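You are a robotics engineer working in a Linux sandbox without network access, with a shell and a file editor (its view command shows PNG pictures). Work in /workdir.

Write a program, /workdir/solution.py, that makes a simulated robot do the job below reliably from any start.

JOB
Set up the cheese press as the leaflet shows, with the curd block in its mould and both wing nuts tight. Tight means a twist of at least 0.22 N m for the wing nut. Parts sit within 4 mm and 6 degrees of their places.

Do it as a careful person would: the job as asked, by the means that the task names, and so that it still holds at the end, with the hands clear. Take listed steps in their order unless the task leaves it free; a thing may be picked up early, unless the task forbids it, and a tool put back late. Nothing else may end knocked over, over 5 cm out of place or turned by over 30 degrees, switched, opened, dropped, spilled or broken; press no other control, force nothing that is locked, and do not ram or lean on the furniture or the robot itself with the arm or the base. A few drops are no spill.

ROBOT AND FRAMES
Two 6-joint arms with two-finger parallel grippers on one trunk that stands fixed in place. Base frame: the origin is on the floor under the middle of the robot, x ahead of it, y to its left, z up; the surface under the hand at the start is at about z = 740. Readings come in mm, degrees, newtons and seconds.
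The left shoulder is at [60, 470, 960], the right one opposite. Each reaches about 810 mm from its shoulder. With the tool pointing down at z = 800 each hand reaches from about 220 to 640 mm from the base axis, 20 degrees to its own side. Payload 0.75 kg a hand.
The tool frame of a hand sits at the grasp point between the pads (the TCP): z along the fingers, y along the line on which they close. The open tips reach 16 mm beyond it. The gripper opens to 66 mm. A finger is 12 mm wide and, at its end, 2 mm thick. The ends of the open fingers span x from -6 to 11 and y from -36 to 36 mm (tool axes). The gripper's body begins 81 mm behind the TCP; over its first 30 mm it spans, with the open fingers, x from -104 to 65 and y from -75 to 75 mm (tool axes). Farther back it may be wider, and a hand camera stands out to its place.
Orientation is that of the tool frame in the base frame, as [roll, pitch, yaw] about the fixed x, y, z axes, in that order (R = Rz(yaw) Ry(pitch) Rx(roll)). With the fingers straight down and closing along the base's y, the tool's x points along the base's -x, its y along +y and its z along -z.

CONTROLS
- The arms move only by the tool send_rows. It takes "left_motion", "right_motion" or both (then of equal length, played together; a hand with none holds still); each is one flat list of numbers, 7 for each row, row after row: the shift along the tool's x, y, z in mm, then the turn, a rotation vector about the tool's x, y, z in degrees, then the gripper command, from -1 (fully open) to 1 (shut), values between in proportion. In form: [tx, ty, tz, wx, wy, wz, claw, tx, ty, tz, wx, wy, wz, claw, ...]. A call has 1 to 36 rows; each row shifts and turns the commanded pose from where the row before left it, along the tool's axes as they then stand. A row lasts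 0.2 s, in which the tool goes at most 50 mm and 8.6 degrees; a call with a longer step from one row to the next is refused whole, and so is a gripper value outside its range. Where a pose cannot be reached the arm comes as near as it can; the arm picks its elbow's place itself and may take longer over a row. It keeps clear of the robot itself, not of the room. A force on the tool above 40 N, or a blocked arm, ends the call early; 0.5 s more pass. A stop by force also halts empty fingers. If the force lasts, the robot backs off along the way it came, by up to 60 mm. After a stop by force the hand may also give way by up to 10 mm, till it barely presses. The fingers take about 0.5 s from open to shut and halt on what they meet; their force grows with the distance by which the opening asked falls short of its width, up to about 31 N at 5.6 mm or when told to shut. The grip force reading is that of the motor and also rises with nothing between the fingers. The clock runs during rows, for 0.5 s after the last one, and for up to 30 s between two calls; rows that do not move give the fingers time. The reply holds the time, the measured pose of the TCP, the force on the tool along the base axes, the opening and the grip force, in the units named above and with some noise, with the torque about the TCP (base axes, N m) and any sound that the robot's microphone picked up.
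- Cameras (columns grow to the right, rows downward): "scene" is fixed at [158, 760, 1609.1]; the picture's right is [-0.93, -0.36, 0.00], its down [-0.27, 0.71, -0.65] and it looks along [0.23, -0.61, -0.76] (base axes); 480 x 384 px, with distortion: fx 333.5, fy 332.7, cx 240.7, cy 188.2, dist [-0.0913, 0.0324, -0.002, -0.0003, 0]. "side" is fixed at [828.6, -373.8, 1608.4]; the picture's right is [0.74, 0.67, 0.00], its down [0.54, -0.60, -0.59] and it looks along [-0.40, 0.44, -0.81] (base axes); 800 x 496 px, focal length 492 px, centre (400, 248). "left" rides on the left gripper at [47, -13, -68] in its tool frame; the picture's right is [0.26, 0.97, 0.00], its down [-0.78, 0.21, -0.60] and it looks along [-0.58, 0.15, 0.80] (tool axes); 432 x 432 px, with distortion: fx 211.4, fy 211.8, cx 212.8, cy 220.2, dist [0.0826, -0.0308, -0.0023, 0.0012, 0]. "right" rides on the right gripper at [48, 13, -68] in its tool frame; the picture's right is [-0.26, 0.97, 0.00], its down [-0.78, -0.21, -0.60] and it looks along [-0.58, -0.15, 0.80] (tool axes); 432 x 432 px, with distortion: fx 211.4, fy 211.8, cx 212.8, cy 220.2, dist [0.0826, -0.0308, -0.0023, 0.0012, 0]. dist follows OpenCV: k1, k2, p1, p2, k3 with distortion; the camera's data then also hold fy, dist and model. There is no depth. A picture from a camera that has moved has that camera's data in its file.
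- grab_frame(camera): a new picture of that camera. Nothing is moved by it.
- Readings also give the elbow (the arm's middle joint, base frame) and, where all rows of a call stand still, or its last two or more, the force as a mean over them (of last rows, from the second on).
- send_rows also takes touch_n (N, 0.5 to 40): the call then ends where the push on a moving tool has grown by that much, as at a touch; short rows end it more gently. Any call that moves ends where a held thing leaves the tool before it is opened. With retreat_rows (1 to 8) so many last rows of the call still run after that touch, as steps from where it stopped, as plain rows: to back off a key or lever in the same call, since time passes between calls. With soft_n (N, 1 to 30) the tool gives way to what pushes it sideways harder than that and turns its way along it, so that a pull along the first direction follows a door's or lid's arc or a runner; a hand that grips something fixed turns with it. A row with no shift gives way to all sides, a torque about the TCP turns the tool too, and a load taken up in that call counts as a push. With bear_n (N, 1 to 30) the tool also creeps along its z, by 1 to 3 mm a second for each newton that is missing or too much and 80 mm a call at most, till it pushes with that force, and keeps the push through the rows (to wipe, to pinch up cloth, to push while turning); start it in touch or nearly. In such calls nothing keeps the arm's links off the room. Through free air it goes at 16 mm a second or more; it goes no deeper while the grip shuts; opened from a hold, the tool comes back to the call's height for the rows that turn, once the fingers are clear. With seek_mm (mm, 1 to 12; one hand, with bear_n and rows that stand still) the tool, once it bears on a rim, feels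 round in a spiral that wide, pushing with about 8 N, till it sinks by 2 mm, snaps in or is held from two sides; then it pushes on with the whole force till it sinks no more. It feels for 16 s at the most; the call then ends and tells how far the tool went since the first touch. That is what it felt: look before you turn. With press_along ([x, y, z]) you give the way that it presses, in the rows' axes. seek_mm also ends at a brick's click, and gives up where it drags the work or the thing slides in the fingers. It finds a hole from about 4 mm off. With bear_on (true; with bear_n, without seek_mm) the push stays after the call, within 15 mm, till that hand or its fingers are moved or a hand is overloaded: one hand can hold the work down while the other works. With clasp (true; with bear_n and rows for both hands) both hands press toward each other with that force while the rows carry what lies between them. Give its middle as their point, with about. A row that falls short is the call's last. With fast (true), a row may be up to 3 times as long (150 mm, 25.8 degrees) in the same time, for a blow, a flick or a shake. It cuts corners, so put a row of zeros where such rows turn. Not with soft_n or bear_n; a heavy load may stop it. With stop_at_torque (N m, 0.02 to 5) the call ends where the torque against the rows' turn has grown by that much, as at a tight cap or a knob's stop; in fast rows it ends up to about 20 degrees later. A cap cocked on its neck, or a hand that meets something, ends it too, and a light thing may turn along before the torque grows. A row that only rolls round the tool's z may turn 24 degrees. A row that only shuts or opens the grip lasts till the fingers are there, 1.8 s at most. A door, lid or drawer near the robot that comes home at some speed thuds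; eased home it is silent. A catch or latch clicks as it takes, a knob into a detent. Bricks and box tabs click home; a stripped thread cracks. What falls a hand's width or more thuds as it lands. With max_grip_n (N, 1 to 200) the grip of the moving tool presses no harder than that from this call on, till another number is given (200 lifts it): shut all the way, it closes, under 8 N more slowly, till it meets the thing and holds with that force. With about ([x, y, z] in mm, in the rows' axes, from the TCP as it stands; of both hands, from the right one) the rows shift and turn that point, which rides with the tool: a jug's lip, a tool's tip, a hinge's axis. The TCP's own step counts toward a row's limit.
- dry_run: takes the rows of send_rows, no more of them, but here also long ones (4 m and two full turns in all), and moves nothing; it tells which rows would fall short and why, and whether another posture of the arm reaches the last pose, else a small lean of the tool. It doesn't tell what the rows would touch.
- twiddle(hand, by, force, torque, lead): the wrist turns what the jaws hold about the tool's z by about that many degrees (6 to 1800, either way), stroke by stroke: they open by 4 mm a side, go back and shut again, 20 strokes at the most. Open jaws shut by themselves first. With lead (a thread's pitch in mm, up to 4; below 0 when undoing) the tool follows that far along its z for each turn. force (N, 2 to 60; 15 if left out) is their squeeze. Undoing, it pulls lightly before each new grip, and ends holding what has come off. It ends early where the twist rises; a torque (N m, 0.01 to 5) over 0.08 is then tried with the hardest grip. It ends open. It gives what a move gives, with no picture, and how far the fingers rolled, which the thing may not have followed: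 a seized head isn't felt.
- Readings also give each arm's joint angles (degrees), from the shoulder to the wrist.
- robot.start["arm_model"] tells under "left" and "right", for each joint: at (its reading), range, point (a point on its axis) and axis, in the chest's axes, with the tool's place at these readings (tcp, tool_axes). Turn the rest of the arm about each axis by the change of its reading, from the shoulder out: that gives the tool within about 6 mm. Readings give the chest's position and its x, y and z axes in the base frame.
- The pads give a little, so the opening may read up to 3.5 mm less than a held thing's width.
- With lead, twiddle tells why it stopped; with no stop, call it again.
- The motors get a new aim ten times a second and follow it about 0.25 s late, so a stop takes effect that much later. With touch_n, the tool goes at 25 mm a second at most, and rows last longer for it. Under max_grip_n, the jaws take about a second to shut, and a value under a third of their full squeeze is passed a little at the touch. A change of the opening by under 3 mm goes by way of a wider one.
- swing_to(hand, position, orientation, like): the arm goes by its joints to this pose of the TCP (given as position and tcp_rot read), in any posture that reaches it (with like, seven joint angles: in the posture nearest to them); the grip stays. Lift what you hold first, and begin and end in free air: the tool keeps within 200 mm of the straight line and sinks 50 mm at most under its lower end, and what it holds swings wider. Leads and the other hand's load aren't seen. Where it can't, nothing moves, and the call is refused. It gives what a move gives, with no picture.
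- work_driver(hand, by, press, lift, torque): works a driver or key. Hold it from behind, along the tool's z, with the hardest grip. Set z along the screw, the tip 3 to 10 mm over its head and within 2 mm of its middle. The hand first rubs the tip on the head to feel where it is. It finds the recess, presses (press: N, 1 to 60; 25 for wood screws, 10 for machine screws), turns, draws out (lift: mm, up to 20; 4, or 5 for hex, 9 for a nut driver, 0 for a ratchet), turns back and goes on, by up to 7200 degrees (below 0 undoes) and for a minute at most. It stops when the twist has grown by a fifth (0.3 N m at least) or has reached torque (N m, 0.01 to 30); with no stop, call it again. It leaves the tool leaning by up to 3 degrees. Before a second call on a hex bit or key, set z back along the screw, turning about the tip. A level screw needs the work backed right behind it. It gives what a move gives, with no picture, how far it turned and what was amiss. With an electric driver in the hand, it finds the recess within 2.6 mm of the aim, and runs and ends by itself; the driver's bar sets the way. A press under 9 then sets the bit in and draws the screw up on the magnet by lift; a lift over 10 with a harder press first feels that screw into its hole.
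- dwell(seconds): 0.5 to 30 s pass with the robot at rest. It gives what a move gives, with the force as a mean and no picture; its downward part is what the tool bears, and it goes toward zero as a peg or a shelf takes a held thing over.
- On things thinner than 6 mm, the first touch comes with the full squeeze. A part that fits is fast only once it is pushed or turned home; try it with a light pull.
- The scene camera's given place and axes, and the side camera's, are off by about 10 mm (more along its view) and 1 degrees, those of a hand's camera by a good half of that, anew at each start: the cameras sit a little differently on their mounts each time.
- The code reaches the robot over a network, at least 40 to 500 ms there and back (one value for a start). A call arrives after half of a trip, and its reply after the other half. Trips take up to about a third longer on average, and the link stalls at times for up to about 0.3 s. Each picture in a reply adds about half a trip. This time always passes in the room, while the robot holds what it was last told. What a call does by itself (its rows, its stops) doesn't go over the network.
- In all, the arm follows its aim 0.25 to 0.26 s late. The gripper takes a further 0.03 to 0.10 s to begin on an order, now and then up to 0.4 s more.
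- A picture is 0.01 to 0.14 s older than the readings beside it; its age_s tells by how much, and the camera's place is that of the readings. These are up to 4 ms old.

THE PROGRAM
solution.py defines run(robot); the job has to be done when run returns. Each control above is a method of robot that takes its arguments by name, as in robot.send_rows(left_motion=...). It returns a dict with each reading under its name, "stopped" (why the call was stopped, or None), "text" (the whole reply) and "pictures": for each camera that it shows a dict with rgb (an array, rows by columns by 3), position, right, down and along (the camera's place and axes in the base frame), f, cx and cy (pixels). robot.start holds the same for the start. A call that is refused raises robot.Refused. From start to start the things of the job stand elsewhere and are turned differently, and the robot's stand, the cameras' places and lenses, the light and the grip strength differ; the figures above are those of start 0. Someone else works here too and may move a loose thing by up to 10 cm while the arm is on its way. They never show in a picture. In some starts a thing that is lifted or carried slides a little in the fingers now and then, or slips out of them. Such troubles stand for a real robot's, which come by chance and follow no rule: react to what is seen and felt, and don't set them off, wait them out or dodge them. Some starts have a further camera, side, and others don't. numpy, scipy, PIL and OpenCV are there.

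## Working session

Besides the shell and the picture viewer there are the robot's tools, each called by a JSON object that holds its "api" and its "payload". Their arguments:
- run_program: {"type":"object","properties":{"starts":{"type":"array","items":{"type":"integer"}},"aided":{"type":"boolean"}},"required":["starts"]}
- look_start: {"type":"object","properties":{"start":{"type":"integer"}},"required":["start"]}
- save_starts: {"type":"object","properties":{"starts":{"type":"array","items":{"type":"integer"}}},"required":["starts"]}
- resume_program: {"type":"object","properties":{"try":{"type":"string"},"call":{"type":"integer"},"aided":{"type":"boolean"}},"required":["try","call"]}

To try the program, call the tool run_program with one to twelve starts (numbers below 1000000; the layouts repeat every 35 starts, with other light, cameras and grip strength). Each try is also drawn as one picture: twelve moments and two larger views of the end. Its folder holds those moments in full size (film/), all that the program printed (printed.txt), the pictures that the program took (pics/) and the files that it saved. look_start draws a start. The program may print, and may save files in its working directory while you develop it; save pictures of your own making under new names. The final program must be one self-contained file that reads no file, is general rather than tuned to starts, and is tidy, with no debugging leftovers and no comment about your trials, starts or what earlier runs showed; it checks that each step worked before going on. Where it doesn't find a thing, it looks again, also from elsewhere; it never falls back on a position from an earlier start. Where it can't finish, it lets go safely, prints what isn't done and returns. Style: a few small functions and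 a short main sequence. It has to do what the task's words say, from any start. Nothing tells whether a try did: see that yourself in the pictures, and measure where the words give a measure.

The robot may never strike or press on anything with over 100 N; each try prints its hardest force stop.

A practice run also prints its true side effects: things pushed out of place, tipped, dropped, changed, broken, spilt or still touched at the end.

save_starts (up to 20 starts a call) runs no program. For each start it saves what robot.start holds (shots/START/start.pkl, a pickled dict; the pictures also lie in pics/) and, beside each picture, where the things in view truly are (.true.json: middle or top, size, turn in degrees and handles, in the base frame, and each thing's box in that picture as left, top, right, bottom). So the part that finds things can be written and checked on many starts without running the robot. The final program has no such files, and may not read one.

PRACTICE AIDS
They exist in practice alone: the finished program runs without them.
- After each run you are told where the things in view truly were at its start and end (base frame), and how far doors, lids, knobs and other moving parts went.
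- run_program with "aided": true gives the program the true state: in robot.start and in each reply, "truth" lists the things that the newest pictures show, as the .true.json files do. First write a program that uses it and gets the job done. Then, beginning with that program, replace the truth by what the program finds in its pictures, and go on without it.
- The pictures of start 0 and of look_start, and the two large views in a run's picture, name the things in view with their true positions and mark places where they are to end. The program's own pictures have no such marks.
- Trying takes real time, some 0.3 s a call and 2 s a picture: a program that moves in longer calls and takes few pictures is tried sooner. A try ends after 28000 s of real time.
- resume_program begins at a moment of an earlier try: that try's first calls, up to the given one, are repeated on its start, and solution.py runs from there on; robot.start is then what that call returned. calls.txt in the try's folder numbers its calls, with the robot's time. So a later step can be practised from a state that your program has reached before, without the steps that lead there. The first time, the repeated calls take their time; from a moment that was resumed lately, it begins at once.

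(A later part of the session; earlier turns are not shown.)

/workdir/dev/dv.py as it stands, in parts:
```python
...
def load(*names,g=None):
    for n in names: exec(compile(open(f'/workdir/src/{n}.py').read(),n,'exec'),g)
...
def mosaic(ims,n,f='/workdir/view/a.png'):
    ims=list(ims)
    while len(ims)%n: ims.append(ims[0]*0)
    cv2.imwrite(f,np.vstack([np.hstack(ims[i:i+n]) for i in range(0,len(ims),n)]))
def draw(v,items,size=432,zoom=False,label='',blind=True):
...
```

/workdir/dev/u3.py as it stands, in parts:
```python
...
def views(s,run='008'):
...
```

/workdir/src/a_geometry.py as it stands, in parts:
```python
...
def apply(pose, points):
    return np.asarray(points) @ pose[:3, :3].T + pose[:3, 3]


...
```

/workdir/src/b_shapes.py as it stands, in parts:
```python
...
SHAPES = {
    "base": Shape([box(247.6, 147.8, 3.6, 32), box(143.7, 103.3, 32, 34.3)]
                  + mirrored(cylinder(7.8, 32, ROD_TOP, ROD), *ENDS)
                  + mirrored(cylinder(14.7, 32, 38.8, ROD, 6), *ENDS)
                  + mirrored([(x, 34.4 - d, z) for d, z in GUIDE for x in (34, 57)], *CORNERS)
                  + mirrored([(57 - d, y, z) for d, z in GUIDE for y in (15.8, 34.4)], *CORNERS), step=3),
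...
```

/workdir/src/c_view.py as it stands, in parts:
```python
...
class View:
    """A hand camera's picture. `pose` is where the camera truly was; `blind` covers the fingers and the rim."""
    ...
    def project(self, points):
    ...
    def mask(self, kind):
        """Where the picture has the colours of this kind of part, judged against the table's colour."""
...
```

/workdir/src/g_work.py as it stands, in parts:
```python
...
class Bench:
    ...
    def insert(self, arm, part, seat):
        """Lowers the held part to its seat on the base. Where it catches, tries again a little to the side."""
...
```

```bash
cd /workdir; ls runs/021_start20; grep -n "persist" runs/021_start20/trace.txt; awk '/persist run_down/{p=1} p' runs/021_start20/trace.txt | cut -c1-150 | head -330
```

```text
calls.txt
film
film.png
pics
printed.txt
solution.py
state_0.pkl
state_231.pkl
state_26.pkl
state_268.pkl
state_294.pkl
state_323.pkl
state_361.pkl
state_415.pkl
state_448.pkl
state_492.pkl
state_613.pkl
state_766.pkl
state_784.pkl
state_819.pkl
trace.txt
views.pkl
1:   0  persist survey
4:  26  persist uncover_grid
5:  26  persist fetch_base
55: 231  persist install grid
69: 268  persist install mould
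83: 294  persist install curd
97: 323  persist install block
125: 361  persist install bar
149: 415  persist install sleeve -1
163: 448  persist install sleeve 1
182: 492  persist run_down -1 1900
229: 613  persist run_down 1 3000
280: 766  persist tighten 1
294: 784  persist tighten -1
312: 819  persist tighten 1
 492  persist run_down -1 1900
 492   pick nut(271,-220,740|94 t0) R0 c0.4 ->(386,-119,907|-175 t2)
 494    see nut [-0.3 -0.1 -0.0 -0.2 -0.0 -0.2] q0.26 sh1.00
 498    sunk [1.4 0.3 0.8] F [-1.4 -1.6 1.7]
 500   insert
 502    held [-0.1 -0.5 1.8 0.1 3.2 0.0] w 16.8 q0.50
 502    see base [-2.7 -5.6 -0.2 -1.6 -0.3 -0.3] q0.52 sh0.44
 504    held [0.9 -0.2 -1.0 0.1 -1.3 0.2] w 16.8 q0.53
 504    see base [0.4 0.0 0.1 -0.4 0.1 0.0] q0.53 sh0.47
 505    sunk [-0.7 -0.5 -2.8] F [1.8 3.4 -0.1]
 509    trimmed [0.4 -0.2 -4.2]
 510    sunk [1.0 0.4 -0.1] F [1.5 1.2 9.9]
 510    start_thread
 517    held [0.3 -0.0 -0.4 0.0 -1.0 0.3] w 16.8 q0.50
 517    see base [0.2 -0.2 -0.1 -0.4 -0.0 0.0] q0.46 sh0.48
 518    sunk [1.3 0.0 -0.9] F [1.6 0.9 1.4]
 519    trimmed [-0.0 -0.4 -3.2]
 520    sunk [0.1 0.1 -0.6] F [1.2 0.8 9.2]
 520    start_thread
 526   regrip
 529    NUT nut [-0.9 1.5 -0.2 0.0 -0.0 -2.9] q0.58 sh1.00
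 533    sunk [0.5 0.8 0.7] F [1.2 1.0 1.3]
 536   roll 479 j6 167.2 [383.1 -121.7 927.9] F [1.8 2.2 0.0] M 0.06 lag -0.43 w 17.0
 536   regrip
 540    sunk [-0.5 -0.7 0.6] F [0.2 1.3 1.5]
 545   roll 658 j6 166.3 [382.6 -122.8 927.2] F [-1.9 -1.9 4.1] M 0.06 lag -0.62 w 17.2
 545   regrip
 551    sunk [0.9 0.3 0.2] F [0.9 0.4 1.9]
 556   roll 837 j6 165.7 [382.9 -122.1 926.7] F [-0.7 -0.1 0.1] M 0.0 lag -0.78 w 17.0
 556   regrip
 562    sunk [-0.9 1.2 0.4] F [-0.4 0.4 1.3]
 566   roll 1017 j6 165.6 [383.0 -121.5 925.8] F [2.1 2.2 1.5] M 0.01 lag -1.39 w 16.6
 566   regrip
 572    sunk [0.7 -0.1 0.2] F [0.3 0.0 0.9]
 577   roll 1197 j6 165.1 [383.0 -121.8 925.5] F [3.0 1.3 0.5] M 0.07 lag -0.89 w 17.1
 577   regrip
 582    sunk [-1.6 0.6 -0.0] F [-3.1 -2.0 -0.1]
 585   roll 1377 j6 164.8 [382.7 -122.3 926.6] F [0.6 0.0 1.6] M 0.06 lag -1.29 w 17.1
 585   regrip
 591    sunk [0.6 -0.4 -0.9] F [0.2 -0.6 1.0]
 596   roll 1556 j6 164.3 [382.6 -122.8 923.9] F [0.0 -0.1 6.4] M 0.05 lag -1.00 w 17.0
 596   regrip
 602    sunk [0.0 -0.1 -0.4] F [0.1 0.3 0.6]
 604   roll 1735 j6 163.7 [383.0 -122.0 923.7] F [1.2 1.4 6.0] M 0.06 lag -1.22 w 16.6
 604   regrip
 610    sunk [0.1 -0.3 0.3] F [-0.6 0.5 0.7]
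 612   roll 1904 j6 152.5 [382.7 -122.3 924.0] F [0.5 1.0 1.7] M 0.05 lag -0.98 w 17.1
 613  persist run_down 1 3000
 613   pick nut(419,257,740|-30 t1) L0 c0.3 ->(286,23,904|65 t1)
 616    see nut [-0.2 -0.2 -0.1 -0.1 -0.0 -0.2] q0.51 sh1.00
 623    sunk [-0.4 -1.7 0.0] F [0.2 -0.4 0.7]
 625   insert
 627    held [0.4 0.4 1.1 0.0 -1.0 0.2] w 16.9 q0.61
 627    see base [0.2 3.3 -3.9 0.3 0.0 -0.4] q0.22 sh0.25
 627    MISS
 629    held [0.5 0.2 -0.8 0.5 -0.1 0.3] w 16.9 q0.65
 629    see base [0.7 3.7 -2.8 0.8 -0.3 -0.4] q0.34 sh0.23
 632    sunk [1.4 0.1 0.1] F [-0.1 -0.9 1.1]
 639    trimmed [-1.3 0.6 -3.6]
 643    sunk [-1.1 0.4 1.7] F [-4.1 6.1 15.7]
 643    start_thread
 649   regrip
 652    NUT nut [-1.5 -0.5 1.3 -0.0 0.0 14.6] q0.49 sh1.00
 656    sunk [0.5 -0.6 0.3] F [0.0 -0.4 0.7]
 663    trimmed [-1.5 0.4 -3.9]
 665   roll 471 j6 148.3 [283.4 22.2 927.1] F [-1.7 2.5 -0.2] M 0.09 lag 0.92 w 15.9
 665   regrip
 670    sunk [-3.0 -1.9 -0.4] F [0.3 0.9 1.7]
 675   roll 651 j6 147.8 [283.5 22.6 927.8] F [-0.9 -1.6 0.9] M 0.04 lag 0.45 w 15.8
 675   regrip
 681    sunk [1.4 1.0 0.2] F [0.2 -0.1 2.0]
 688   roll 830 j6 147.5 [283.7 22.4 926.8] F [0.3 -0.2 1.3] M 0.02 lag 0.43 w 15.7
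 688   regrip
 692    sunk [0.7 0.4 -0.1] F [0.7 -2.0 1.2]
 696   roll 1010 j6 146.9 [283.9 22.0 928.4] F [0.7 -1.8 -0.5] M 0.04 lag 0.48 w 15.5
 696   regrip
 706   roll 1189 j6 146.7 [283.2 22.3 927.3] F [-1.5 1.8 -0.4] M 0.04 lag 0.28 w 16.0
 706   regrip
 715   roll 1369 j6 146.3 [283.9 22.3 927.2] F [1.5 -3.5 -0.2] M 0.07 lag 0.18 w 15.8
 715   regrip
 720    sunk [1.0 0.4 0.8] F [0.2 -0.8 0.7]
 727    trimmed [-1.0 -0.0 -1.8]
 729   roll 1549 j6 146.0 [283.8 22.3 925.2] F [1.0 -1.8 0.3] M 0.04 lag 0.23 w 15.8
 729   regrip
 734    sunk [0.1 0.3 0.6] F [0.5 -1.2 2.1]
 736   roll 1728 j6 145.7 [283.8 22.5 925.9] F [1.9 -2.3 1.3] M 0.07 lag 0.17 w 15.9
 736   regrip
 742    sunk [0.3 -0.3 -0.2] F [0.2 -0.4 1.7]
 744   roll 1908 j6 145.2 [283.0 22.8 925.0] F [0.1 1.3 2.5] M 0.07 lag 0.07 w 16.1
 744   regrip
 748    sunk [-0.1 -0.4 0.6] F [1.5 -2.9 1.4]
 750   roll 2087 j6 144.6 [283.8 22.3 925.7] F [1.7 -3.5 -0.7] M 0.04 lag 0.22 w 15.9
 750   regrip
 754   roll 2266 j6 143.8 [283.4 22.6 924.3] F [1.3 -2.3 -0.3] M 0.05 lag 0.15 w 15.8
 754   regrip
 763    trimmed [0.9 0.3 -1.2]
 765   STOP left stopped in row 10 (left hand): the torque grew by the amount asked; the commanded pose is now the measured one
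 765   roll 2322 j6 19.2 [283.2 22.6 923.4] F [1.1 -1.1 0.0] M -0.14 lag 0.00 w 16.0
 766  persist tighten 1
 766   regrip
 770   roll 2326 j6 -157.1 [283.3 22.3 923.4] F [-1.0 0.2 -0.6] M 0.21 lag 2.37 w 16.0
 771   roll 2332 j6 -151.5 [283.2 22.3 923.4] F [-0.9 0.3 0.2] M 0.23 lag 2.74 w 16.0
 772   roll 2338 j6 -145.7 [283.2 22.3 923.4] F [-0.8 0.0 -0.4] M 0.25 lag 2.95 w 16.1
 773   roll 2344 j6 -139.7 [283.1 22.2 923.4] F [-0.4 -1.6 0.8] M 0.26 lag 2.97 w 16.2
 774   roll 2350 j6 -133.5 [283.0 21.7 923.5] F [0.5 -2.6 -0.2] M 0.27 lag 2.70 w 16.5
 775   roll 2356 j6 -127.2 [282.4 21.1 923.5] F [0.6 -4.0 -0.7] M 0.22 lag 2.48 w 16.6
 776   roll 2363 j6 -120.3 [281.2 20.1 923.6] F [1.0 -4.7 0.3] M 0.07 lag 1.56 w 16.3
 777   roll 2369 j6 -114.4 [280.4 19.8 923.3] F [-1.0 -1.7 1.4] M 0.08 lag 1.69 w 15.7
 778   roll 2375 j6 -108.7 [279.6 19.3 923.6] F [-0.8 -1.9 0.3] M 0.13 lag 1.95 w 15.3
 779   roll 2381 j6 -102.7 [278.7 19.2 923.7] F [-1.5 -1.4 -0.3] M 0.17 lag 1.93 w 15.2
 780   roll 2385 j6 -98.2 [278.2 19.3 923.7] F [-1.9 -1.2 1.7] M 0.32 lag 3.49 w 15.0
 781   roll 2391 j6 -92.6 [277.7 19.6 923.5] F [-3.8 1.7 1.5] M 0.39 lag 3.88 w 15.0
 784  persist tighten -1
 784   regrip
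 788    NUT nut [-0.0 0.3 -0.4 -0.0 0.0 6.2] q0.23 sh0.98
 792    sunk [1.8 -1.4 -0.5] F [-0.9 -0.8 1.6]
 797    !! Mishap the nut was not caught by its hub 
 797   regrip
 800    NUT nut [-0.2 -0.5 -0.3 0.0 -0.0 1.7] q0.23 sh0.97
 804    sunk [0.4 0.6 0.3] F [-0.2 0.5 0.7]
 807   roll 1909 j6 -30.7 [381.3 -124.2 919.0] F [-1.0 -1.0 3.1] M 0.24 lag -0.16 w 19.4
 808   roll 1914 j6 -25.0 [381.1 -124.5 918.9] F [-1.5 -1.5 1.7] M 0.3 lag 0.13 w 19.4
 809   roll 1922 j6 -17.3 [380.1 -125.6 919.1] F [-2.5 -3.2 0.2] M -0.05 lag -1.63 w 18.9
 810   roll 1927 j6 -12.1 [379.5 -125.8 919.0] F [-4.2 -3.9 6.4] M 0.12 lag -0.75 w 18.0
 811   roll 1933 j6 -6.7 [378.5 -126.3 919.1] F [-4.1 -4.6 4.1] M 0.26 lag -0.19 w 17.2
 812   roll 1938 j6 -1.6 [378.0 -126.5 919.1] F [-5.4 -5.0 9.3] M 0.34 lag 0.68 w 16.8
 813   roll 1944 j6 4.3 [377.2 -126.8 919.0] F [-7.2 -7.5 6.8] M 0.34 lag 0.77 w 16.2
 814   roll 1950 j6 10.8 [375.5 -126.3 919.0] F [-6.6 -6.6 9.0] M 0.3 lag 0.33 w 14.7
 815   roll 1956 j6 16.3 [375.0 -125.8 919.0] F [-6.8 -6.8 8.9] M 0.3 lag 0.84 w 14.7
 816   roll 1961 j6 21.9 [374.7 -125.3 918.7] F [-6.9 -6.2 11.5] M 0.37 lag 1.22 w 14.3
 819  persist tighten 1
 819   regrip
 823    NUT nut [0.1 -0.2 -0.3 0.1 0.0 20.5] q0.65 sh1.00
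 827    sunk [1.4 0.0 -0.6] F [0.3 -0.4 1.9]
 834    trimmed [-0.8 -0.7 -3.9]
 837    !! Mishap the nut was not caught by its hub 
 837   regrip
 840    NUT nut [0.2 -0.6 0.0 0.0 0.0 1.4] q0.66 sh1.00
 844    sunk [-0.4 -0.2 -0.6] F [-0.1 -2.6 1.3]
 846   roll 2396 j6 -108.6 [282.7 22.4 922.7] F [0.8 -1.8 4.7] M 0.09 lag 1.68 w 17.0
 847   roll 2402 j6 -102.1 [283.1 22.8 922.6] F [0.7 -2.2 4.1] M 0.02 lag 1.25 w 16.8
 848   roll 2409 j6 -95.7 [283.1 22.8 922.6] F [0.8 0.4 3.5] M -0.02 lag 0.76 w 16.2
 849   roll 2413 j6 -91.0 [283.6 23.1 922.5] F [0.3 -1.2 2.6] M 0.13 lag 2.06 w 15.8
 850   roll 2418 j6 -86.0 [283.1 22.9 922.5] F [-2.6 2.5 0.8] M 0.31 lag 3.09 w 16.0
 851   roll 2424 j6 -80.8 [282.6 22.7 922.4] F [-0.4 1.0 0.1] M 0.38 lag 3.88 w 16.4
 854  withdraw
 856  cpu 154
```

```bash
cd /workdir; for s in 7 18 32; do echo "=== $s"; awk '/persist run_down/{p=1} p' runs/021_start$s/trace.txt | cut -c1-150 | head -95; done
```

```text
=== 7
 470  persist run_down -1 1900
 470   pick nut(390,-250,740|33 t0) R0 c0.5 ->(385,-126,905|-176 t1)
 472    see nut [-0.1 0.3 -0.3 0.0 -0.2 0.3] q0.46 sh1.00
 477    sunk [0.6 -0.5 0.1] F [1.4 0.0 0.4]
 479   insert
 482    held [0.6 -0.5 -0.8 0.4 1.1 0.1] w 16.9 q0.55
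 482    see base [-0.4 -0.1 1.7 -0.4 -0.3 0.1] q0.57 sh0.40
 484    held [0.3 -0.0 -0.4 0.2 -0.6 0.1] w 16.9 q0.53
 484    see base [-0.2 -0.2 0.4 -0.3 0.3 -0.1] q0.61 sh0.38
 485    sunk [0.2 -0.9 -1.0] F [2.2 2.5 1.7]
 490    trimmed [-0.4 0.1 -3.2]
 491    sunk [1.9 2.0 -0.2] F [-0.8 0.4 0.7]
 491    start_thread
 498    held [-0.1 0.0 -0.2 0.1 0.7 -0.0] w 16.9 q0.54
 498    see base [0.1 0.1 -0.2 -0.0 0.2 0.0] q0.44 sh0.38
 498    sunk [9.2 -0.3 0.8] F [3.4 2.4 -0.6]
 505    trimmed [-1.9 0.0 4.3]
 506    sunk [0.4 -1.8 -5.0] F [-0.1 -1.3 4.7]
 506    start_thread
 514   relocate nut(384,-124,913|164 t3)
 515    !! Mishap the arm was held up 
 515   relocate nut(384,-124,913|164 t3)
 516    !! Mishap the arm was held up 
 516   relocate nut(384,-124,913|164 t3)
 517    !! Mishap the arm was held up 
 517   relocate nut(384,-124,913|164 t3)
 518    !! Mishap the arm was held up 
 518   relocate nut(384,-124,913|164 t3)
 519    !! Mishap the arm was held up 
 519   relocate nut(384,-124,913|164 t3)
 520    !! Mishap the arm was held up 
 520   relocate nut(384,-124,913|164 t3)
 521    !! Mishap the arm was held up 
 521   relocate nut(384,-124,913|164 t3)
 522    !! Mishap the arm was held up 
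 522   relocate nut(384,-124,913|164 t3)
 523    !! Mishap the arm was held up 
 523   relocate nut(384,-124,913|164 t3)
 524    !! Mishap the arm was held up 
 524   relocate nut(384,-124,913|164 t3)
 525    !! Mishap the arm was held up 
 525   relocate nut(384,-124,913|164 t3)
 526    !! Mishap the arm was held up 
 526   relocate nut(384,-124,913|164 t3)
 527    !! Mishap the arm was held up 
 527   relocate nut(384,-124,913|164 t3)
 528    !! Mishap the arm was held up 
 528   relocate nut(384,-124,913|164 t3)
 529    !! Mishap the arm was held up 
 529   !! Stuck it went wrong too often 
 529  withdraw
 531  cpu 169
=== 18
 384  persist run_down -1 1900
 384   pick nut(483,-296,740|175 t0) R0 c0.3 ->(392,-121,908|-173 t0)
 386    see nut [0.9 1.0 0.0 0.1 -0.1 1.1] q0.02 sh1.00
 386    MISS
 386    !! Mishap the nut is not where it was 
 386   relocate nut(483,-296,740|175 t0)
 388    see nut [-0.5 -0.0 -0.3 -0.2 0.1 1.3] q0.82 sh1.00
 388    at nut(484,-296,740|176 t0)
 388   pick nut(484,-296,740|176 t0) R0 c0.3 ->(392,-121,908|-173 t0)
 390    see nut [1.1 0.8 -0.0 0.2 -0.0 -0.8] q0.26 sh1.00
 393    sunk [-0.6 0.3 0.7] F [1.7 0.0 1.2]
 395   insert
 397    held [-0.6 -0.3 -0.7 -0.1 1.2 0.4] w 16.9 q0.58
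 397    see base [1.6 -3.2 1.3 -0.7 -0.5 -0.1] q0.63 sh0.42
 399    held [0.0 -0.2 -0.3 -0.3 0.5 0.2] w 16.9 q0.57
 399    see base [-0.2 -0.3 -0.1 -0.7 -0.1 -0.1] q0.67 sh0.40
 401    sunk [0.2 -0.4 0.1] F [0.1 0.6 2.1]
 401    trimmed [0.2 -0.4 0.1]
 402    sunk [0.3 -0.9 -0.2] F [1.1 2.0 1.6]
 402    start_thread
 409   regrip
 412    NUT nut [0.7 1.1 -0.1 0.1 0.0 -0.5] q0.48 sh1.00
 416    sunk [0.5 -0.6 -0.3] F [1.2 0.4 1.1]
 423    trimmed [-0.4 1.3 -4.6]
 425   roll 479 j6 164.3 [388.4 -125.1 925.3] F [-0.8 -3.1 4.4] M 0.07 lag 0.42 w 17.1
 425   regrip
 429    sunk [-1.4 1.3 -2.8] F [1.7 0.7 1.1]
 432   roll 658 j6 163.4 [388.8 -124.3 926.2] F [-0.1 0.6 0.9] M 0.03 lag 0.29 w 17.0
 432   regrip
 437    sunk [-0.3 1.6 -0.2] F [-1.1 -0.2 1.5]
 442   roll 838 j6 162.8 [389.2 -122.9 926.2] F [3.6 3.7 -0.6] M 0.07 lag 0.19 w 15.8
 442   regrip
 448    sunk [0.3 -1.4 -0.4] F [0.8 0.1 1.8]
 453   roll 1017 j6 162.4 [387.7 -126.1 925.2] F [-2.1 -3.1 6.0] M 0.0 lag -0.01 w 16.1
 453   regrip
 459    sunk [-1.4 0.8 -0.3] F [0.7 0.5 1.8]
 463   roll 1197 j6 162.0 [388.0 -125.5 926.6] F [-2.4 -2.1 1.9] M 0.06 lag -0.18 w 15.8
 463   regrip
 469    sunk [1.3 -1.6 -1.7] F [0.9 1.2 1.3]
 472   roll 1376 j6 161.6 [388.0 -125.1 923.5] F [3.0 1.6 1.2] M 0.05 lag 0.02 w 15.7
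 472   regrip
 478    sunk [0.2 -0.5 -0.7] F [1.3 1.5 1.0]
 480   roll 1556 j6 161.1 [387.5 -125.3 923.0] F [-1.2 0.1 -0.1] M 0.03 lag -0.20 w 15.7
 480   regrip
 486    sunk [-0.6 1.1 0.3] F [0.3 1.0 1.4]
 495   roll 1735 j6 160.5 [387.6 -125.8 922.1] F [2.1 0.7 2.9] M 0.08 lag -0.19 w 16.0
 495   regrip
 501    sunk [-0.8 1.2 -0.2] F [0.3 -0.2 1.2]
 508    trimmed [0.7 -0.1 -4.2]
 510   roll 1904 j6 149.6 [387.8 -125.8 921.4] F [-2.5 -3.4 5.7] M 0.09 lag 0.07 w 16.3
 511  persist run_down 1 3000
 511   pick nut(372,-247,740|48 t0) R0 c0.4 ->(286,20,909|-143 t1)
 513    see nut [2.2 0.9 -0.3 -0.4 -0.0 -1.0] q0.50 sh1.00
 519    sunk [-1.3 -0.8 -0.3] F [-0.4 -1.0 2.8]
 521   insert
 524    held [0.1 -0.4 0.1 0.4 1.3 0.1] w 17.0 q0.64
 524    see base [1.2 4.3 -2.0 0.6 -0.5 -1.8] q0.53 sh0.34
 526    held [0.4 -0.1 -0.5 0.1 -0.8 0.2] w 17.0 q0.64
 526    see base [-0.0 0.7 1.6 0.5 -0.3 -0.0] q0.53 sh0.34
 527    sunk [1.1 -0.7 -1.3] F [4.5 7.7 -0.1]
 530    trimmed [0.4 -0.1 -1.0]
 531    sunk [0.1 1.2 -1.3] F [-1.2 -2.4 -0.1]
 531    start_thread
 538    held [0.6 -0.1 -0.8 -0.4 -1.0 0.5] w 17.0 q0.58
 538    see base [-1.0 3.6 -1.1 0.4 0.7 0.2] q0.66 sh0.34
 539    sunk [16.1 -3.4 -6.5] F [5.0 8.1 0.2]
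 546    trimmed [12.9 -22.2 -6.6]
 546    sunk [12.9 -22.2 -0.6] F [3.7 7.7 0.2]
 546    start_thread
 553   regrip
 556    NUT nut [0.3 0.7 -0.1 -0.0 0.0 -19.3] q0.13 sh1.00
 556    !! Mishap the nut is not on its rod 
 556   relocate nut(331,-23,893|-115 t0)
 558    see nut [3.0 0.3 0.1 -0.1 0.0 -1.5] q0.06 sh1.00
 558    MISS
 560    at nut(352,137,740|-120 t0)
 560   pick nut(352,137,740|-120 t0) L0 c0.3 ->(285,19,907|65 t1)
 563    see nut [-0.3 0.6 -0.0 -0.0 -0.0 0.1] q0.00 sh1.00
 563    MISS
 563    !! Mishap the nut is not where it was 
 563   relocate nut(352,137,740|60 t0)
 565    see nut [-0.2 -0.3 -0.0 -0.0 0.0 0.1] q0.00 sh1.00
 565    MISS
 576    at nut(429,114,740|68 t0)
 576   pick nut(429,114,740|68 t0) L0 c0.3 ->(285,19,907|65 t1)
 579    see nut [0.3 -0.7 0.0 -0.0 -0.0 -0.3] q0.00 sh1.00
 579    MISS
 579    !! Mishap the nut is not where it was 
 579   relocate nut(429,114,740|68 t0)
 581    see nut [-0.1 -0.7 0.0 0.0 0.0 0.1] q0.00 sh1.00
 581    MISS
 592    at nut(435,131,740|52 t0)
 592   pick nut(435,131,740|52 t0) L0 c0.3 ->(285,19,907|65 t1)
 595    see nut [-0.0 -0.2 -0.0 -0.0 0.0 0.0] q0.00 sh1.00
 595    MISS
=== 32
 429  persist run_down -1 1900
 429   pick nut(551,-388,740|11 t0) R0 c0.4 ->(388,-118,908|-171 t0)
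 431    see nut [-0.1 1.3 -0.4 -0.4 0.0 0.1] q0.58 sh1.00
 444    sunk [-1.8 0.2 -0.3] F [-2.7 -0.4 1.9]
 447   insert
 450    held [3.0 0.1 2.1 -0.2 -0.3 -0.3] w 13.2 q0.50
 450    see base [-0.6 -2.4 -0.5 -0.7 -0.1 -0.1] q0.58 sh0.52
 452    held [0.4 -0.1 -0.1 -0.2 -0.3 0.2] w 13.1 q0.52
 452    see base [0.4 0.2 -0.1 -0.2 -0.1 -0.0] q0.53 sh0.49
 455    !! Mishap the part has left the fingers 
 456   relocate base(334,-49,742|129 t1)
 458    see base [-1.2 1.9 -0.2 -0.0 0.5 0.0] q0.62 sh0.55
 458    at base(333,-51,742|129 t1)
 458   relocate nut(388,-118,740|-171 t0)
 460    see nut [-0.0 0.0 0.0 0.0 0.0 -0.0] q0.00 sh0.00
 460    MISS
 462    at nut(521,-21,740|-134 t0)
 462   pick nut(488,-200,740|106 t0) R0 c0.4 ->(386,-119,907|-171 t1)
 464    see nut [1.8 -0.4 -0.2 -0.5 -0.1 -0.2] q0.54 sh1.00
 473    sunk [5.4 -1.2 0.7] F [-2.3 -2.3 1.5]
 476   insert
 478    held [0.8 -0.2 1.3 0.3 -1.0 0.2] w 16.9 q0.47
 478    see base [1.0 -2.5 0.6 -0.8 0.2 -0.1] q0.58 sh0.51
 480    held [1.0 -0.2 -0.9 0.1 -1.5 0.4] w 16.9 q0.49
 480    see base [0.0 0.2 -0.3 -0.1 -0.5 0.0] q0.55 sh0.49
 483    sunk [0.9 2.4 7.4] F [-2.5 -2.0 16.2]
 490    trimmed [0.8 -0.7 7.1]
 492    sunk [-0.5 -7.0 8.3] F [-2.9 -2.4 13.1]
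 494    held [-1.4 0.1 2.2 -0.0 3.9 0.5] w 16.9 q0.49
 494    see base [0.6 0.3 -0.5 0.1 -0.2 0.0] q0.56 sh0.47
 498    sunk [2.1 -5.7 4.8] F [0.3 -0.8 14.9]
 505    trimmed [3.8 -3.0 5.6]
 507    sunk [2.8 -5.1 11.2] F [-0.8 -1.2 17.5]
 509    held [0.1 -0.1 -0.1 0.0 -0.1 0.3] w 16.9 q0.55
 509    see base [-0.0 -0.2 0.1 0.3 -0.2 0.0] q0.62 sh0.50
 512    sunk [0.8 -3.3 5.3] F [-2.8 -4.2 14.7]
 519    trimmed [2.0 -2.0 5.4]
 521    sunk [1.4 -3.0 11.1] F [-3.4 -5.6 17.4]
 523    held [-0.4 0.2 0.5 0.0 1.1 0.1] w 16.9 q0.52
 523    see base [-0.3 -0.3 0.2 -0.1 0.1 0.1] q0.61 sh0.51
 526    sunk [0.7 0.1 9.7] F [-3.3 -2.8 17.6]
 533    trimmed [0.5 -0.1 9.7]
 535    sunk [-0.1 -2.2 15.8] F [2.8 0.4 17.6]
 537    held [0.3 0.1 -0.1 0.1 -1.4 0.4] w 16.9 q0.51
 537    see base [-0.1 0.0 0.0 -0.0 0.0 0.0] q0.54 sh0.51
 541    sunk [2.1 -0.5 6.8] F [1.7 -1.4 17.9]
 548    trimmed [1.8 -0.8 5.3]
 550    sunk [2.5 -0.3 10.9] F [1.4 -2.6 20.0]
 552    held [0.1 0.1 1.9 0.4 10.3 -0.3] w 15.6 q0.44
 552    see base [0.0 0.0 -0.1 0.2 0.1 -0.1] q0.59 sh0.51
 555    sunk [-0.9 1.3 6.7] F [-1.4 -0.9 18.3]
 562    trimmed [-0.8 1.0 6.8]
 564    sunk [-0.7 0.6 12.5] F [-0.2 1.3 19.3]
 566    held [0.2 0.0 -0.1 0.1 -0.4 -0.1] w 15.6 q0.38
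 566    see base [-0.7 -0.4 -0.3 -0.3 0.4 -0.1] q0.41 sh0.49
 568    sunk [3.1 -5.7 7.3] F [-3.7 -4.6 17.5]
 575    trimmed [4.7 -2.6 7.5]
 577    sunk [1.9 -2.3 13.1] F [-1.6 -1.0 19.1]
 579    held [-0.6 -0.0 1.1 0.1 1.3 -0.0] w 15.7 q0.41
 579    see base [0.6 -0.1 0.3 -0.3 -0.1 0.2] q0.48 sh0.52
 581    sunk [2.2 -4.2 8.9] F [-2.1 -2.5 17.1]
 588    trimmed [3.7 -1.1 7.9]
 590    sunk [3.5 -3.2 14.2] F [-2.7 -3.5 21.6]
 592    held [-0.4 0.1 0.3 -0.1 0.0 0.0] w 15.6 q0.36
 592    see base [-0.4 -0.3 -0.1 0.2 0.3 -0.0] q0.45 sh0.50
 595    sunk [1.5 -1.7 7.8] F [-4.5 -4.6 18.3]
 602    trimmed [1.2 -1.1 7.5]
 604    sunk [1.4 -0.6 13.2] F [-0.3 -7.8 23.0]
 606    held [0.1 -0.1 -0.0 -0.0 1.3 0.1] w 15.6 q0.29
 606    !! Mishap the nut has shifted in the fingers 
 607   !! Stuck there is no room for the nut 
 607  withdraw
 610  cpu 158
```

```bash
cd /workdir; sed -n '505,512p' runs/021_start20/calls.txt | cut -c1-400; echo; sed -n '505,520p' runs/021_start7/calls.txt | cut -c1-300; ls runs/021_start7/pics | head; ls runs/021_start7/film; for s in 7 13 18 20 26 32; do grep -h CHECK runs/021_start$s/trace.txt; done
```

```text
505 748.8 s send_rows
506 749.8 s send_rows
507 750.8 s send_rows
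508 751.8 s send_rows
509 752.8 s send_rows
510 754.1 s send_rows
511 762.2 s send_rows
512 769.8 s send_rows

505 906.2 s send_rows
506 907.9 s send_rows
507 909.3 s send_rows
508 917.6 s send_rows
509 923.1 s send_rows
510 924.6 s send_rows
511 927.3 s send_rows
512 930.1 s send_rows
513 931.7 s send_rows
514 933.0 s send_rows
515 939.3 s send_rows
516 941.5 s send_rows
517 943.4 s send_rows
518 945.3 s send_rows
519 947.1 s send_rows
520 949.1 s send_rows
000_left.json
000_left.png
000_right.json
000_right.png
000_scene.json
000_scene.png
000_side.json
000_side.png
004_left.json
004_left.png
00_0s.png
01_37s.png
02_83s.png
03_122s.png
04_173s.png
05_239s.png
06_298s.png
07_411s.png
08_570s.png
09_757s.png
10_846s.png
11_971s.png
 240   CHECK grid [1.1 -0.4 -1.3 -1.5 0.1 -0.1] q0.91 sh0.70
 271   CHECK mould [1.4 -0.6 0.1 0.3 0.2 -0.1] q0.53 sh0.74
 301   CHECK curd [0.9 -2.3 0.1 -0.0 -1.7 -0.7] q0.79 sh0.77
 333   CHECK block [1.2 -2.5 1.3 -0.8 -0.5 0.2] q0.72 sh0.92
 395   CHECK bar [0.7 -0.5 -0.4 0.6 -0.2 -0.1] q0.96 sh0.86
 427   CHECK sleeve [-0.8 0.7 -0.1 -0.8 -0.7 -0.2] q0.83 sh0.95
 470   CHECK sleeve [-0.9 -0.3 -0.2 -0.4 -0.5 0.0] q0.86 sh0.95
 154   CHECK grid [0.6 -1.0 -1.7 -1.0 -0.1 -0.0] q0.94 sh0.74
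 179   CHECK mould [1.0 -0.4 -0.2 0.2 -0.1 0.1] q0.61 sh0.74
 211   CHECK curd [1.2 -0.4 -4.9 -0.3 -2.9 -0.0] q0.77 sh0.92
 241   CHECK block [0.3 -2.0 1.8 -0.9 -1.5 0.2] q0.65 sh0.87
 289   CHECK bar [-0.2 1.4 0.1 0.4 0.2 -0.2] q0.98 sh0.71
 318   CHECK sleeve [-0.8 1.0 -1.1 0.5 -0.1 0.1] q0.78 sh0.75
 364   CHECK sleeve [-1.2 -0.2 -0.8 -0.1 -0.4 -0.2] q0.79 sh0.75
 161   CHECK grid [0.4 -0.1 -1.6 -1.0 0.2 -0.5] q0.95 sh0.68
 201   CHECK mould [0.0 -0.6 0.1 0.3 -0.2 -0.5] q0.59 sh0.64
 233   CHECK curd [-1.2 -2.1 -0.5 -0.7 -1.5 -0.6] q0.86 sh0.75
 272   CHECK block [-1.0 -1.0 0.4 -0.4 -1.3 0.2] q0.77 sh0.93
 329   CHECK bar [0.1 -0.6 -0.1 0.9 -0.0 -0.0] q0.96 sh0.81
 362   CHECK sleeve [-1.1 0.7 -2.1 -0.1 -0.6 0.2] q0.78 sh0.69
 384   CHECK sleeve [-1.0 0.1 -0.2 0.0 -0.2 0.0] q0.81 sh0.76
 268   CHECK grid [1.4 -1.2 -1.5 -1.1 0.1 -0.1] q0.93 sh0.70
 294   CHECK mould [0.6 0.2 0.1 0.1 0.1 0.2] q0.59 sh0.74
 323   CHECK curd [1.2 -0.1 -2.8 -0.1 -2.6 0.1] q0.80 sh0.86
 361   CHECK block [-0.1 -2.7 1.0 -1.0 -0.4 -0.1] q0.80 sh0.80
 415   CHECK bar [0.1 -0.7 -0.8 0.7 0.1 -0.0] q0.99 sh0.74
 448   CHECK sleeve [-0.0 0.3 -0.9 -0.1 -0.2 -0.1] q0.83 sh0.73
 492   CHECK sleeve [-2.1 0.1 -0.2 0.1 -0.4 0.0] q0.76 sh0.73
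 171   CHECK grid [-0.2 0.8 -1.9 -0.5 0.2 0.1] q0.89 sh0.68
 213   CHECK mould [1.5 -0.8 0.0 0.1 -0.4 0.1] q0.53 sh0.77
 251   CHECK curd [-1.4 -1.0 18.6 0.3 -0.8 0.9] q0.71 sh1.00
 278   CHECK block [-0.4 -2.5 1.0 -0.5 0.0 0.1] q0.76 sh0.92
 110   CHECK grid [-0.2 -0.8 -1.8 -0.8 0.0 -0.5] q0.94 sh0.70
 132   CHECK mould [1.3 -0.1 -0.3 -0.2 -0.2 -0.0] q0.73 sh0.77
 178   CHECK curd [0.9 -0.8 15.5 0.4 -2.4 -0.1] q0.61 sh0.90
 208   CHECK block [-0.8 -0.4 7.5 -0.4 -1.2 0.3] q0.65 sh0.91
 363   CHECK bar [-0.1 -0.5 -0.4 0.3 -0.2 -0.1] q0.98 sh0.73
 398   CHECK sleeve [-1.1 0.2 -0.6 0.2 0.3 0.1] q0.82 sh0.80
 429   CHECK sleeve [-1.3 -0.3 -1.4 -0.4 -0.5 0.0] q0.83 sh0.71
```

```bash
cd /workdir; for s in 7 13 18 20 26 32; do echo == $s; grep -h "see " runs/021_start$s/trace.txt | awk '{q=$(NF-1); sub("q","",q); if (q<0.33) print}' | cut -c1-100 | head -14; done
```

```text
== 7
 182    see base [-2.2 1.0 -1.2 -0.2 0.4 -0.5] q0.05 sh0.60
 351    see bar [-11.7 -8.4 0.1 0.0 0.0 -3.3] q-0.06 sh0.96
 429    see sleeve [0.4 -0.1 -0.0 0.0 -0.0 0.0] q0.00 sh1.00
 431    see sleeve [0.4 0.9 -0.0 -0.0 0.0 -0.0] q0.00 sh1.00
== 13
  76    see base [1.6 1.8 -0.1 -0.2 0.1 1.4] q0.06 sh0.73
 393    see nut [0.2 -0.8 -0.5 -0.1 -0.2 0.9] q0.21 sh1.00
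 398    see nut [-0.6 -0.9 -0.1 -0.1 0.1 -1.0] q0.28 sh1.00
 424    see nut [-1.0 -0.9 -0.0 -0.2 0.0 -3.0] q0.07 sh1.00
 541    see nut [-0.9 1.4 0.1 -0.0 0.0 -0.4] q0.12 sh1.00
 545    see nut [-0.7 2.7 -0.5 -0.1 0.0 -0.7] q0.19 sh1.00
 549    see nut [-0.8 3.2 -0.3 -0.0 -0.0 -0.5] q0.17 sh1.00
 553    see nut [-1.1 2.6 -0.5 -0.1 0.1 -0.4] q0.18 sh1.00
 557    see nut [-1.2 3.2 -0.5 -0.0 0.0 -0.4] q0.22 sh1.00
 561    see nut [-1.2 3.0 -0.4 -0.1 0.0 1.1] q0.21 sh1.00
 565    see nut [-1.1 2.7 -0.2 -0.1 0.1 0.6] q0.16 sh1.00
 569    see nut [-1.0 2.0 -0.1 -0.0 0.1 -2.1] q0.11 sh1.00
 573    see nut [-1.2 3.1 -0.1 -0.1 0.0 0.2] q0.24 sh1.00
 577    see nut [-1.0 0.0 0.2 -0.1 0.1 -5.3] q0.07 sh1.00
== 18
  80    see base [-3.3 4.3 -0.1 -0.5 0.3 1.6] q0.07 sh0.86
 127    see grid [2.2 1.1 0.0 -0.0 -0.0 5.5] q0.08 sh0.88
 174    see mould [-1.4 1.0 -0.1 0.0 -0.1 -4.7] q-0.01 sh1.00
 247    see block [-1.7 -6.6 0.3 0.1 -0.0 -3.7] q-0.00 sh1.00
 386    see nut [0.9 1.0 0.0 0.1 -0.1 1.1] q0.02 sh1.00
 390    see nut [1.1 0.8 -0.0 0.2 -0.0 -0.8] q0.26 sh1.00
 558    see nut [3.0 0.3 0.1 -0.1 0.0 -1.5] q0.06 sh1.00
 563    see nut [-0.3 0.6 -0.0 -0.0 -0.0 0.1] q0.00 sh1.00
 565    see nut [-0.2 -0.3 -0.0 -0.0 0.0 0.1] q0.00 sh1.00
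 579    see nut [0.3 -0.7 0.0 -0.0 -0.0 -0.3] q0.00 sh1.00
 581    see nut [-0.1 -0.7 0.0 0.0 0.0 0.1] q0.00 sh1.00
 595    see nut [-0.0 -0.2 -0.0 -0.0 0.0 0.0] q0.00 sh1.00
 597    see nut [0.5 0.5 -0.0 0.0 -0.0 -0.2] q0.00 sh1.00
 611    see nut [0.2 0.2 -0.0 -0.0 0.0 -0.5] q0.00 sh1.00
== 20
 177    see base [-0.7 3.1 1.5 0.2 -0.4 -2.2] q0.02 sh0.67
 181    see base [4.2 1.4 0.6 0.3 -0.4 0.2] q0.29 sh0.53
 253    see base [2.3 -0.7 1.0 0.1 -0.3 -0.3] q0.30 sh0.17
 326    see block [1.5 0.3 0.0 -0.1 0.4 0.5] q0.08 sh0.98
 330    see block [-1.8 1.4 0.0 -0.1 0.2 0.3] q0.09 sh0.96
 494    see nut [-0.3 -0.1 -0.0 -0.2 -0.0 -0.2] q0.26 sh1.00
 627    see base [0.2 3.3 -3.9 0.3 0.0 -0.4] q0.22 sh0.25
== 26
  29    see nut [0.5 -1.8 0.0 -0.2 -0.0 -0.9] q0.01 sh1.00
 280    see bar [0.0 1.2 -0.0 -0.0 0.0 0.0] q0.05 sh0.13
 284    see bar [-0.0 0.4 -0.0 -0.0 -0.0 -0.3] q0.04 sh0.14
 288    see bar [-0.0 0.8 -0.0 -0.0 -0.0 -0.5] q0.06 sh0.13
 292    see bar [-0.0 0.3 -0.0 -0.0 -0.0 -0.5] q0.04 sh0.14
 296    see bar [-0.0 0.4 -0.0 -0.0 -0.0 -0.5] q0.04 sh0.14
 300    see bar [-0.0 0.8 -0.0 -0.0 -0.0 -0.5] q0.05 sh0.14
 304    see bar [-0.0 0.3 -0.0 -0.0 -0.0 -0.7] q0.05 sh0.13
 308    see bar [-0.0 0.4 -0.0 -0.0 -0.0 -0.1] q0.04 sh0.13
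 312    see bar [-0.0 0.5 -0.0 -0.0 -0.0 -0.4] q0.05 sh0.14
 316    see bar [-0.0 0.8 -0.0 -0.0 -0.0 -0.6] q0.05 sh0.13
 320    see bar [0.0 0.7 -0.0 -0.0 -0.0 -0.5] q0.06 sh0.13
 324    see bar [-0.0 0.8 -0.0 -0.0 -0.0 -0.6] q0.04 sh0.14
== 32
  28     see sleeve [-3.1 -0.1 -0.0 0.0 0.0 0.0] q0.00 sh0.90
 460    see nut [-0.0 0.0 0.0 0.0 0.0 -0.0] q0.00 sh0.00
```

```bash
cd /workdir; cat > dev/vm.py <<'E'
# vm.py run:n run:n ... [-z] [-m] : overlays (and masks) of traced pictures from several runs -> view/a.png
import sys; sys.path.insert(0,'dev')
from dv import *
ims=[]; opt=[a for a in sys.argv[1:] if a[0]=='-']; cache={}
for a in sys.argv[1:]:
    if a[0]=='-': continue
    r,n=a.split(':')
    if r not in cache: cache[r]={d['n']:d for d in pickle.load(open(f'runs/{r.split("_")[0]}_start{r.split("_")[1]}/views.pkl','rb'))}
    for k in n.split(','):
        d=cache[r][int(k)]; v=View(d); v.pose=d['pose']; v.blind=d['blind'].astype(np.float32)
        if '-m' in opt:
            m=v.mask(d['items'][0][0])>0; v.rgb=v.rgb.copy(); v.rgb[m]=(v.rgb[m]*.5+(0,0,127)).astype(np.uint8)
        ims.append(draw(v,[(SHAPES[k],p,(0,255,0) if i==0 else (255,0,255)) for i,(k,p) in enumerate(d['items']) if '-n' not in opt],size=320 if '-s' in opt else 432,zoom='-z' in opt,label=a.split(':')[0]+':'+k,blind=False))
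mosaic(ims,min(len(ims),4 if len(ims)!=6 else 3))
E
python3 dev/vm.py 021_13:393,424,541 021_18:386,247,174 021_20:326 021_26:29,280 021_7:351,429 021_32:28 -s
```

```text
Traceback (most recent call last):
  File "/workdir/dev/vm.py", line 8, in <module>
    if r not in cache: cache[r]={d['n']:d for d in pickle.load(open(f'runs/{r.split("_")[0]}_start{r.split("_")[1]}/views.pkl','rb'))}
                                                               ~~~~^^^^^^^^^^^^^^^^^^^^^^^^^^^^^^^^^^^^^^^^^^^^^^^^^^^^^^^^^^^^^^^^^
FileNotFoundError: [Errno 2] No such file or directory: 'runs/021_start26/views.pkl'
```

View /workdir/view/a.png

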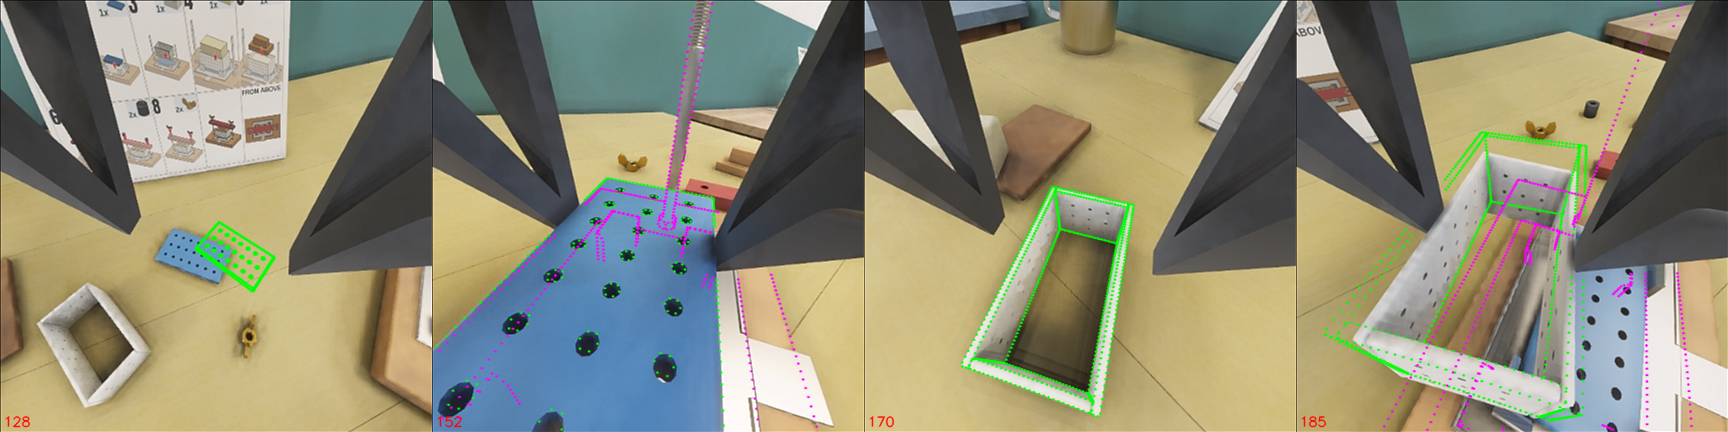

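```bash
cd /workdir; python3 dev/vm.py 021_13:393,424,541,76 021_18:386,247,174,80 021_20:326 021_7:351,429 021_32:28 -s && echo ok
```

```text
ok
```

View /workdir/view/a.png

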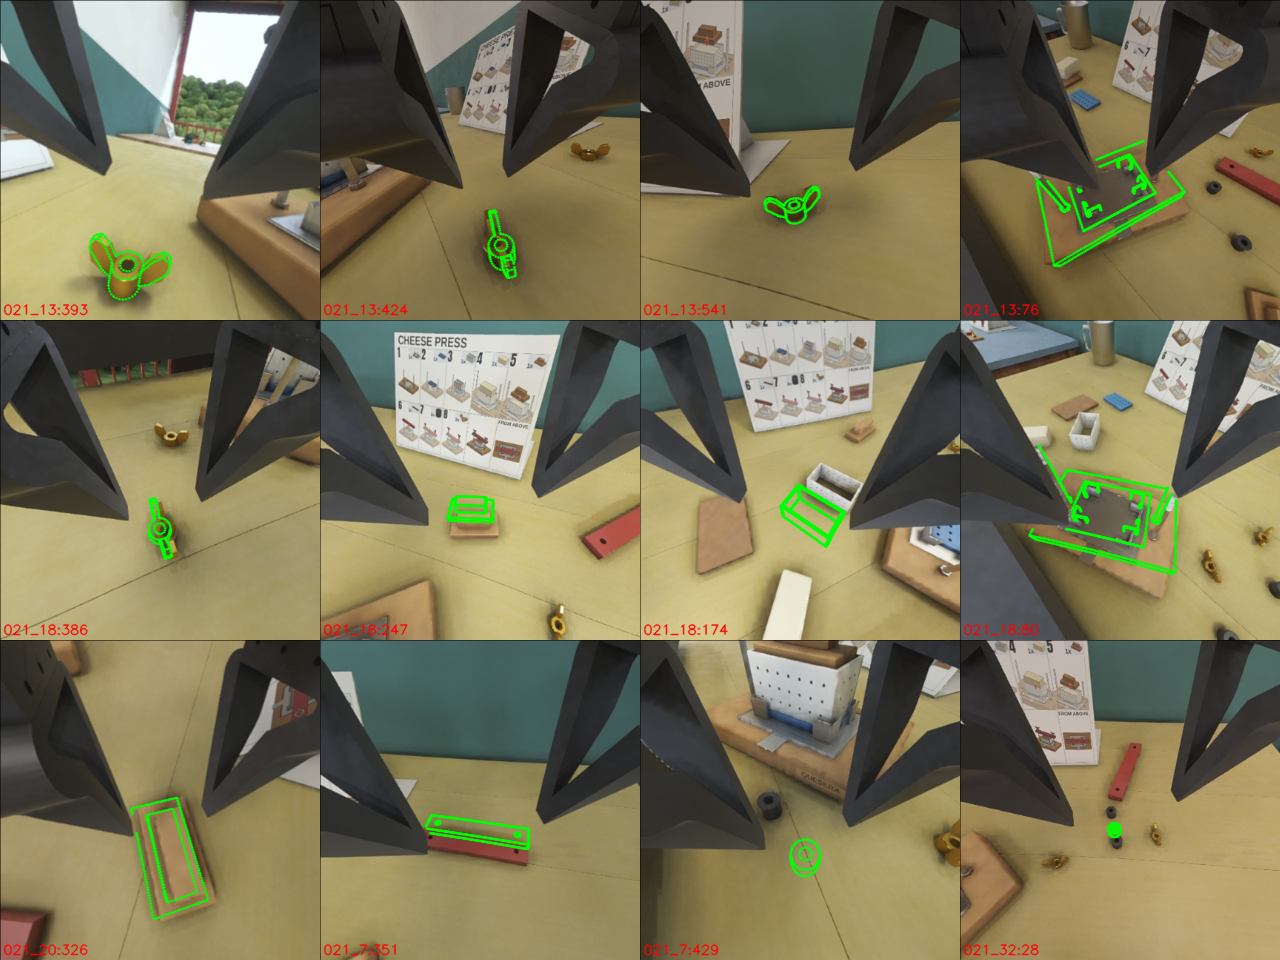

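```bash
cd /workdir; python3 dev/vm.py 021_13:393,424,541 021_18:386 -s -z -m && cp view/a.png view/b.png;  python3 dev/vm.py 021_13:393,424,541 021_18:386 -s -z -n; python3 - <<'E'
import cv2,numpy as np,sys,pickle
sys.path.insert(0,'dev')
from dv import *
ims=[]
for r,n in (('13',393),('13',424),('13',541),('18',386)):
    d=[d for d in pickle.load(open(f'runs/021_start{r}/views.pkl','rb')) if d['n']==n][0]
    v=View(d); v.pose=d['pose']; v.blind=d['blind'].astype(np.float32)
    P=v.project(apply(d['items'][0][1],SHAPES['nut'].corners)); c=((P.min(0)+P.max(0))/2).astype(int); r=int(np.ptp(P,axis=0).max()/2+10)
    ims.append(cv2.resize(v.rgb[max(c[1]-r,0):c[1]+r,max(c[0]-r,0):c[0]+r][::-1,::-1,::-1],(320,320),interpolation=cv2.INTER_CUBIC))
cv2.imwrite('view/a.png',np.vstack([cv2.imread('view/b.png'),np.hstack(ims)]))
E
```

```text
(no output)
```

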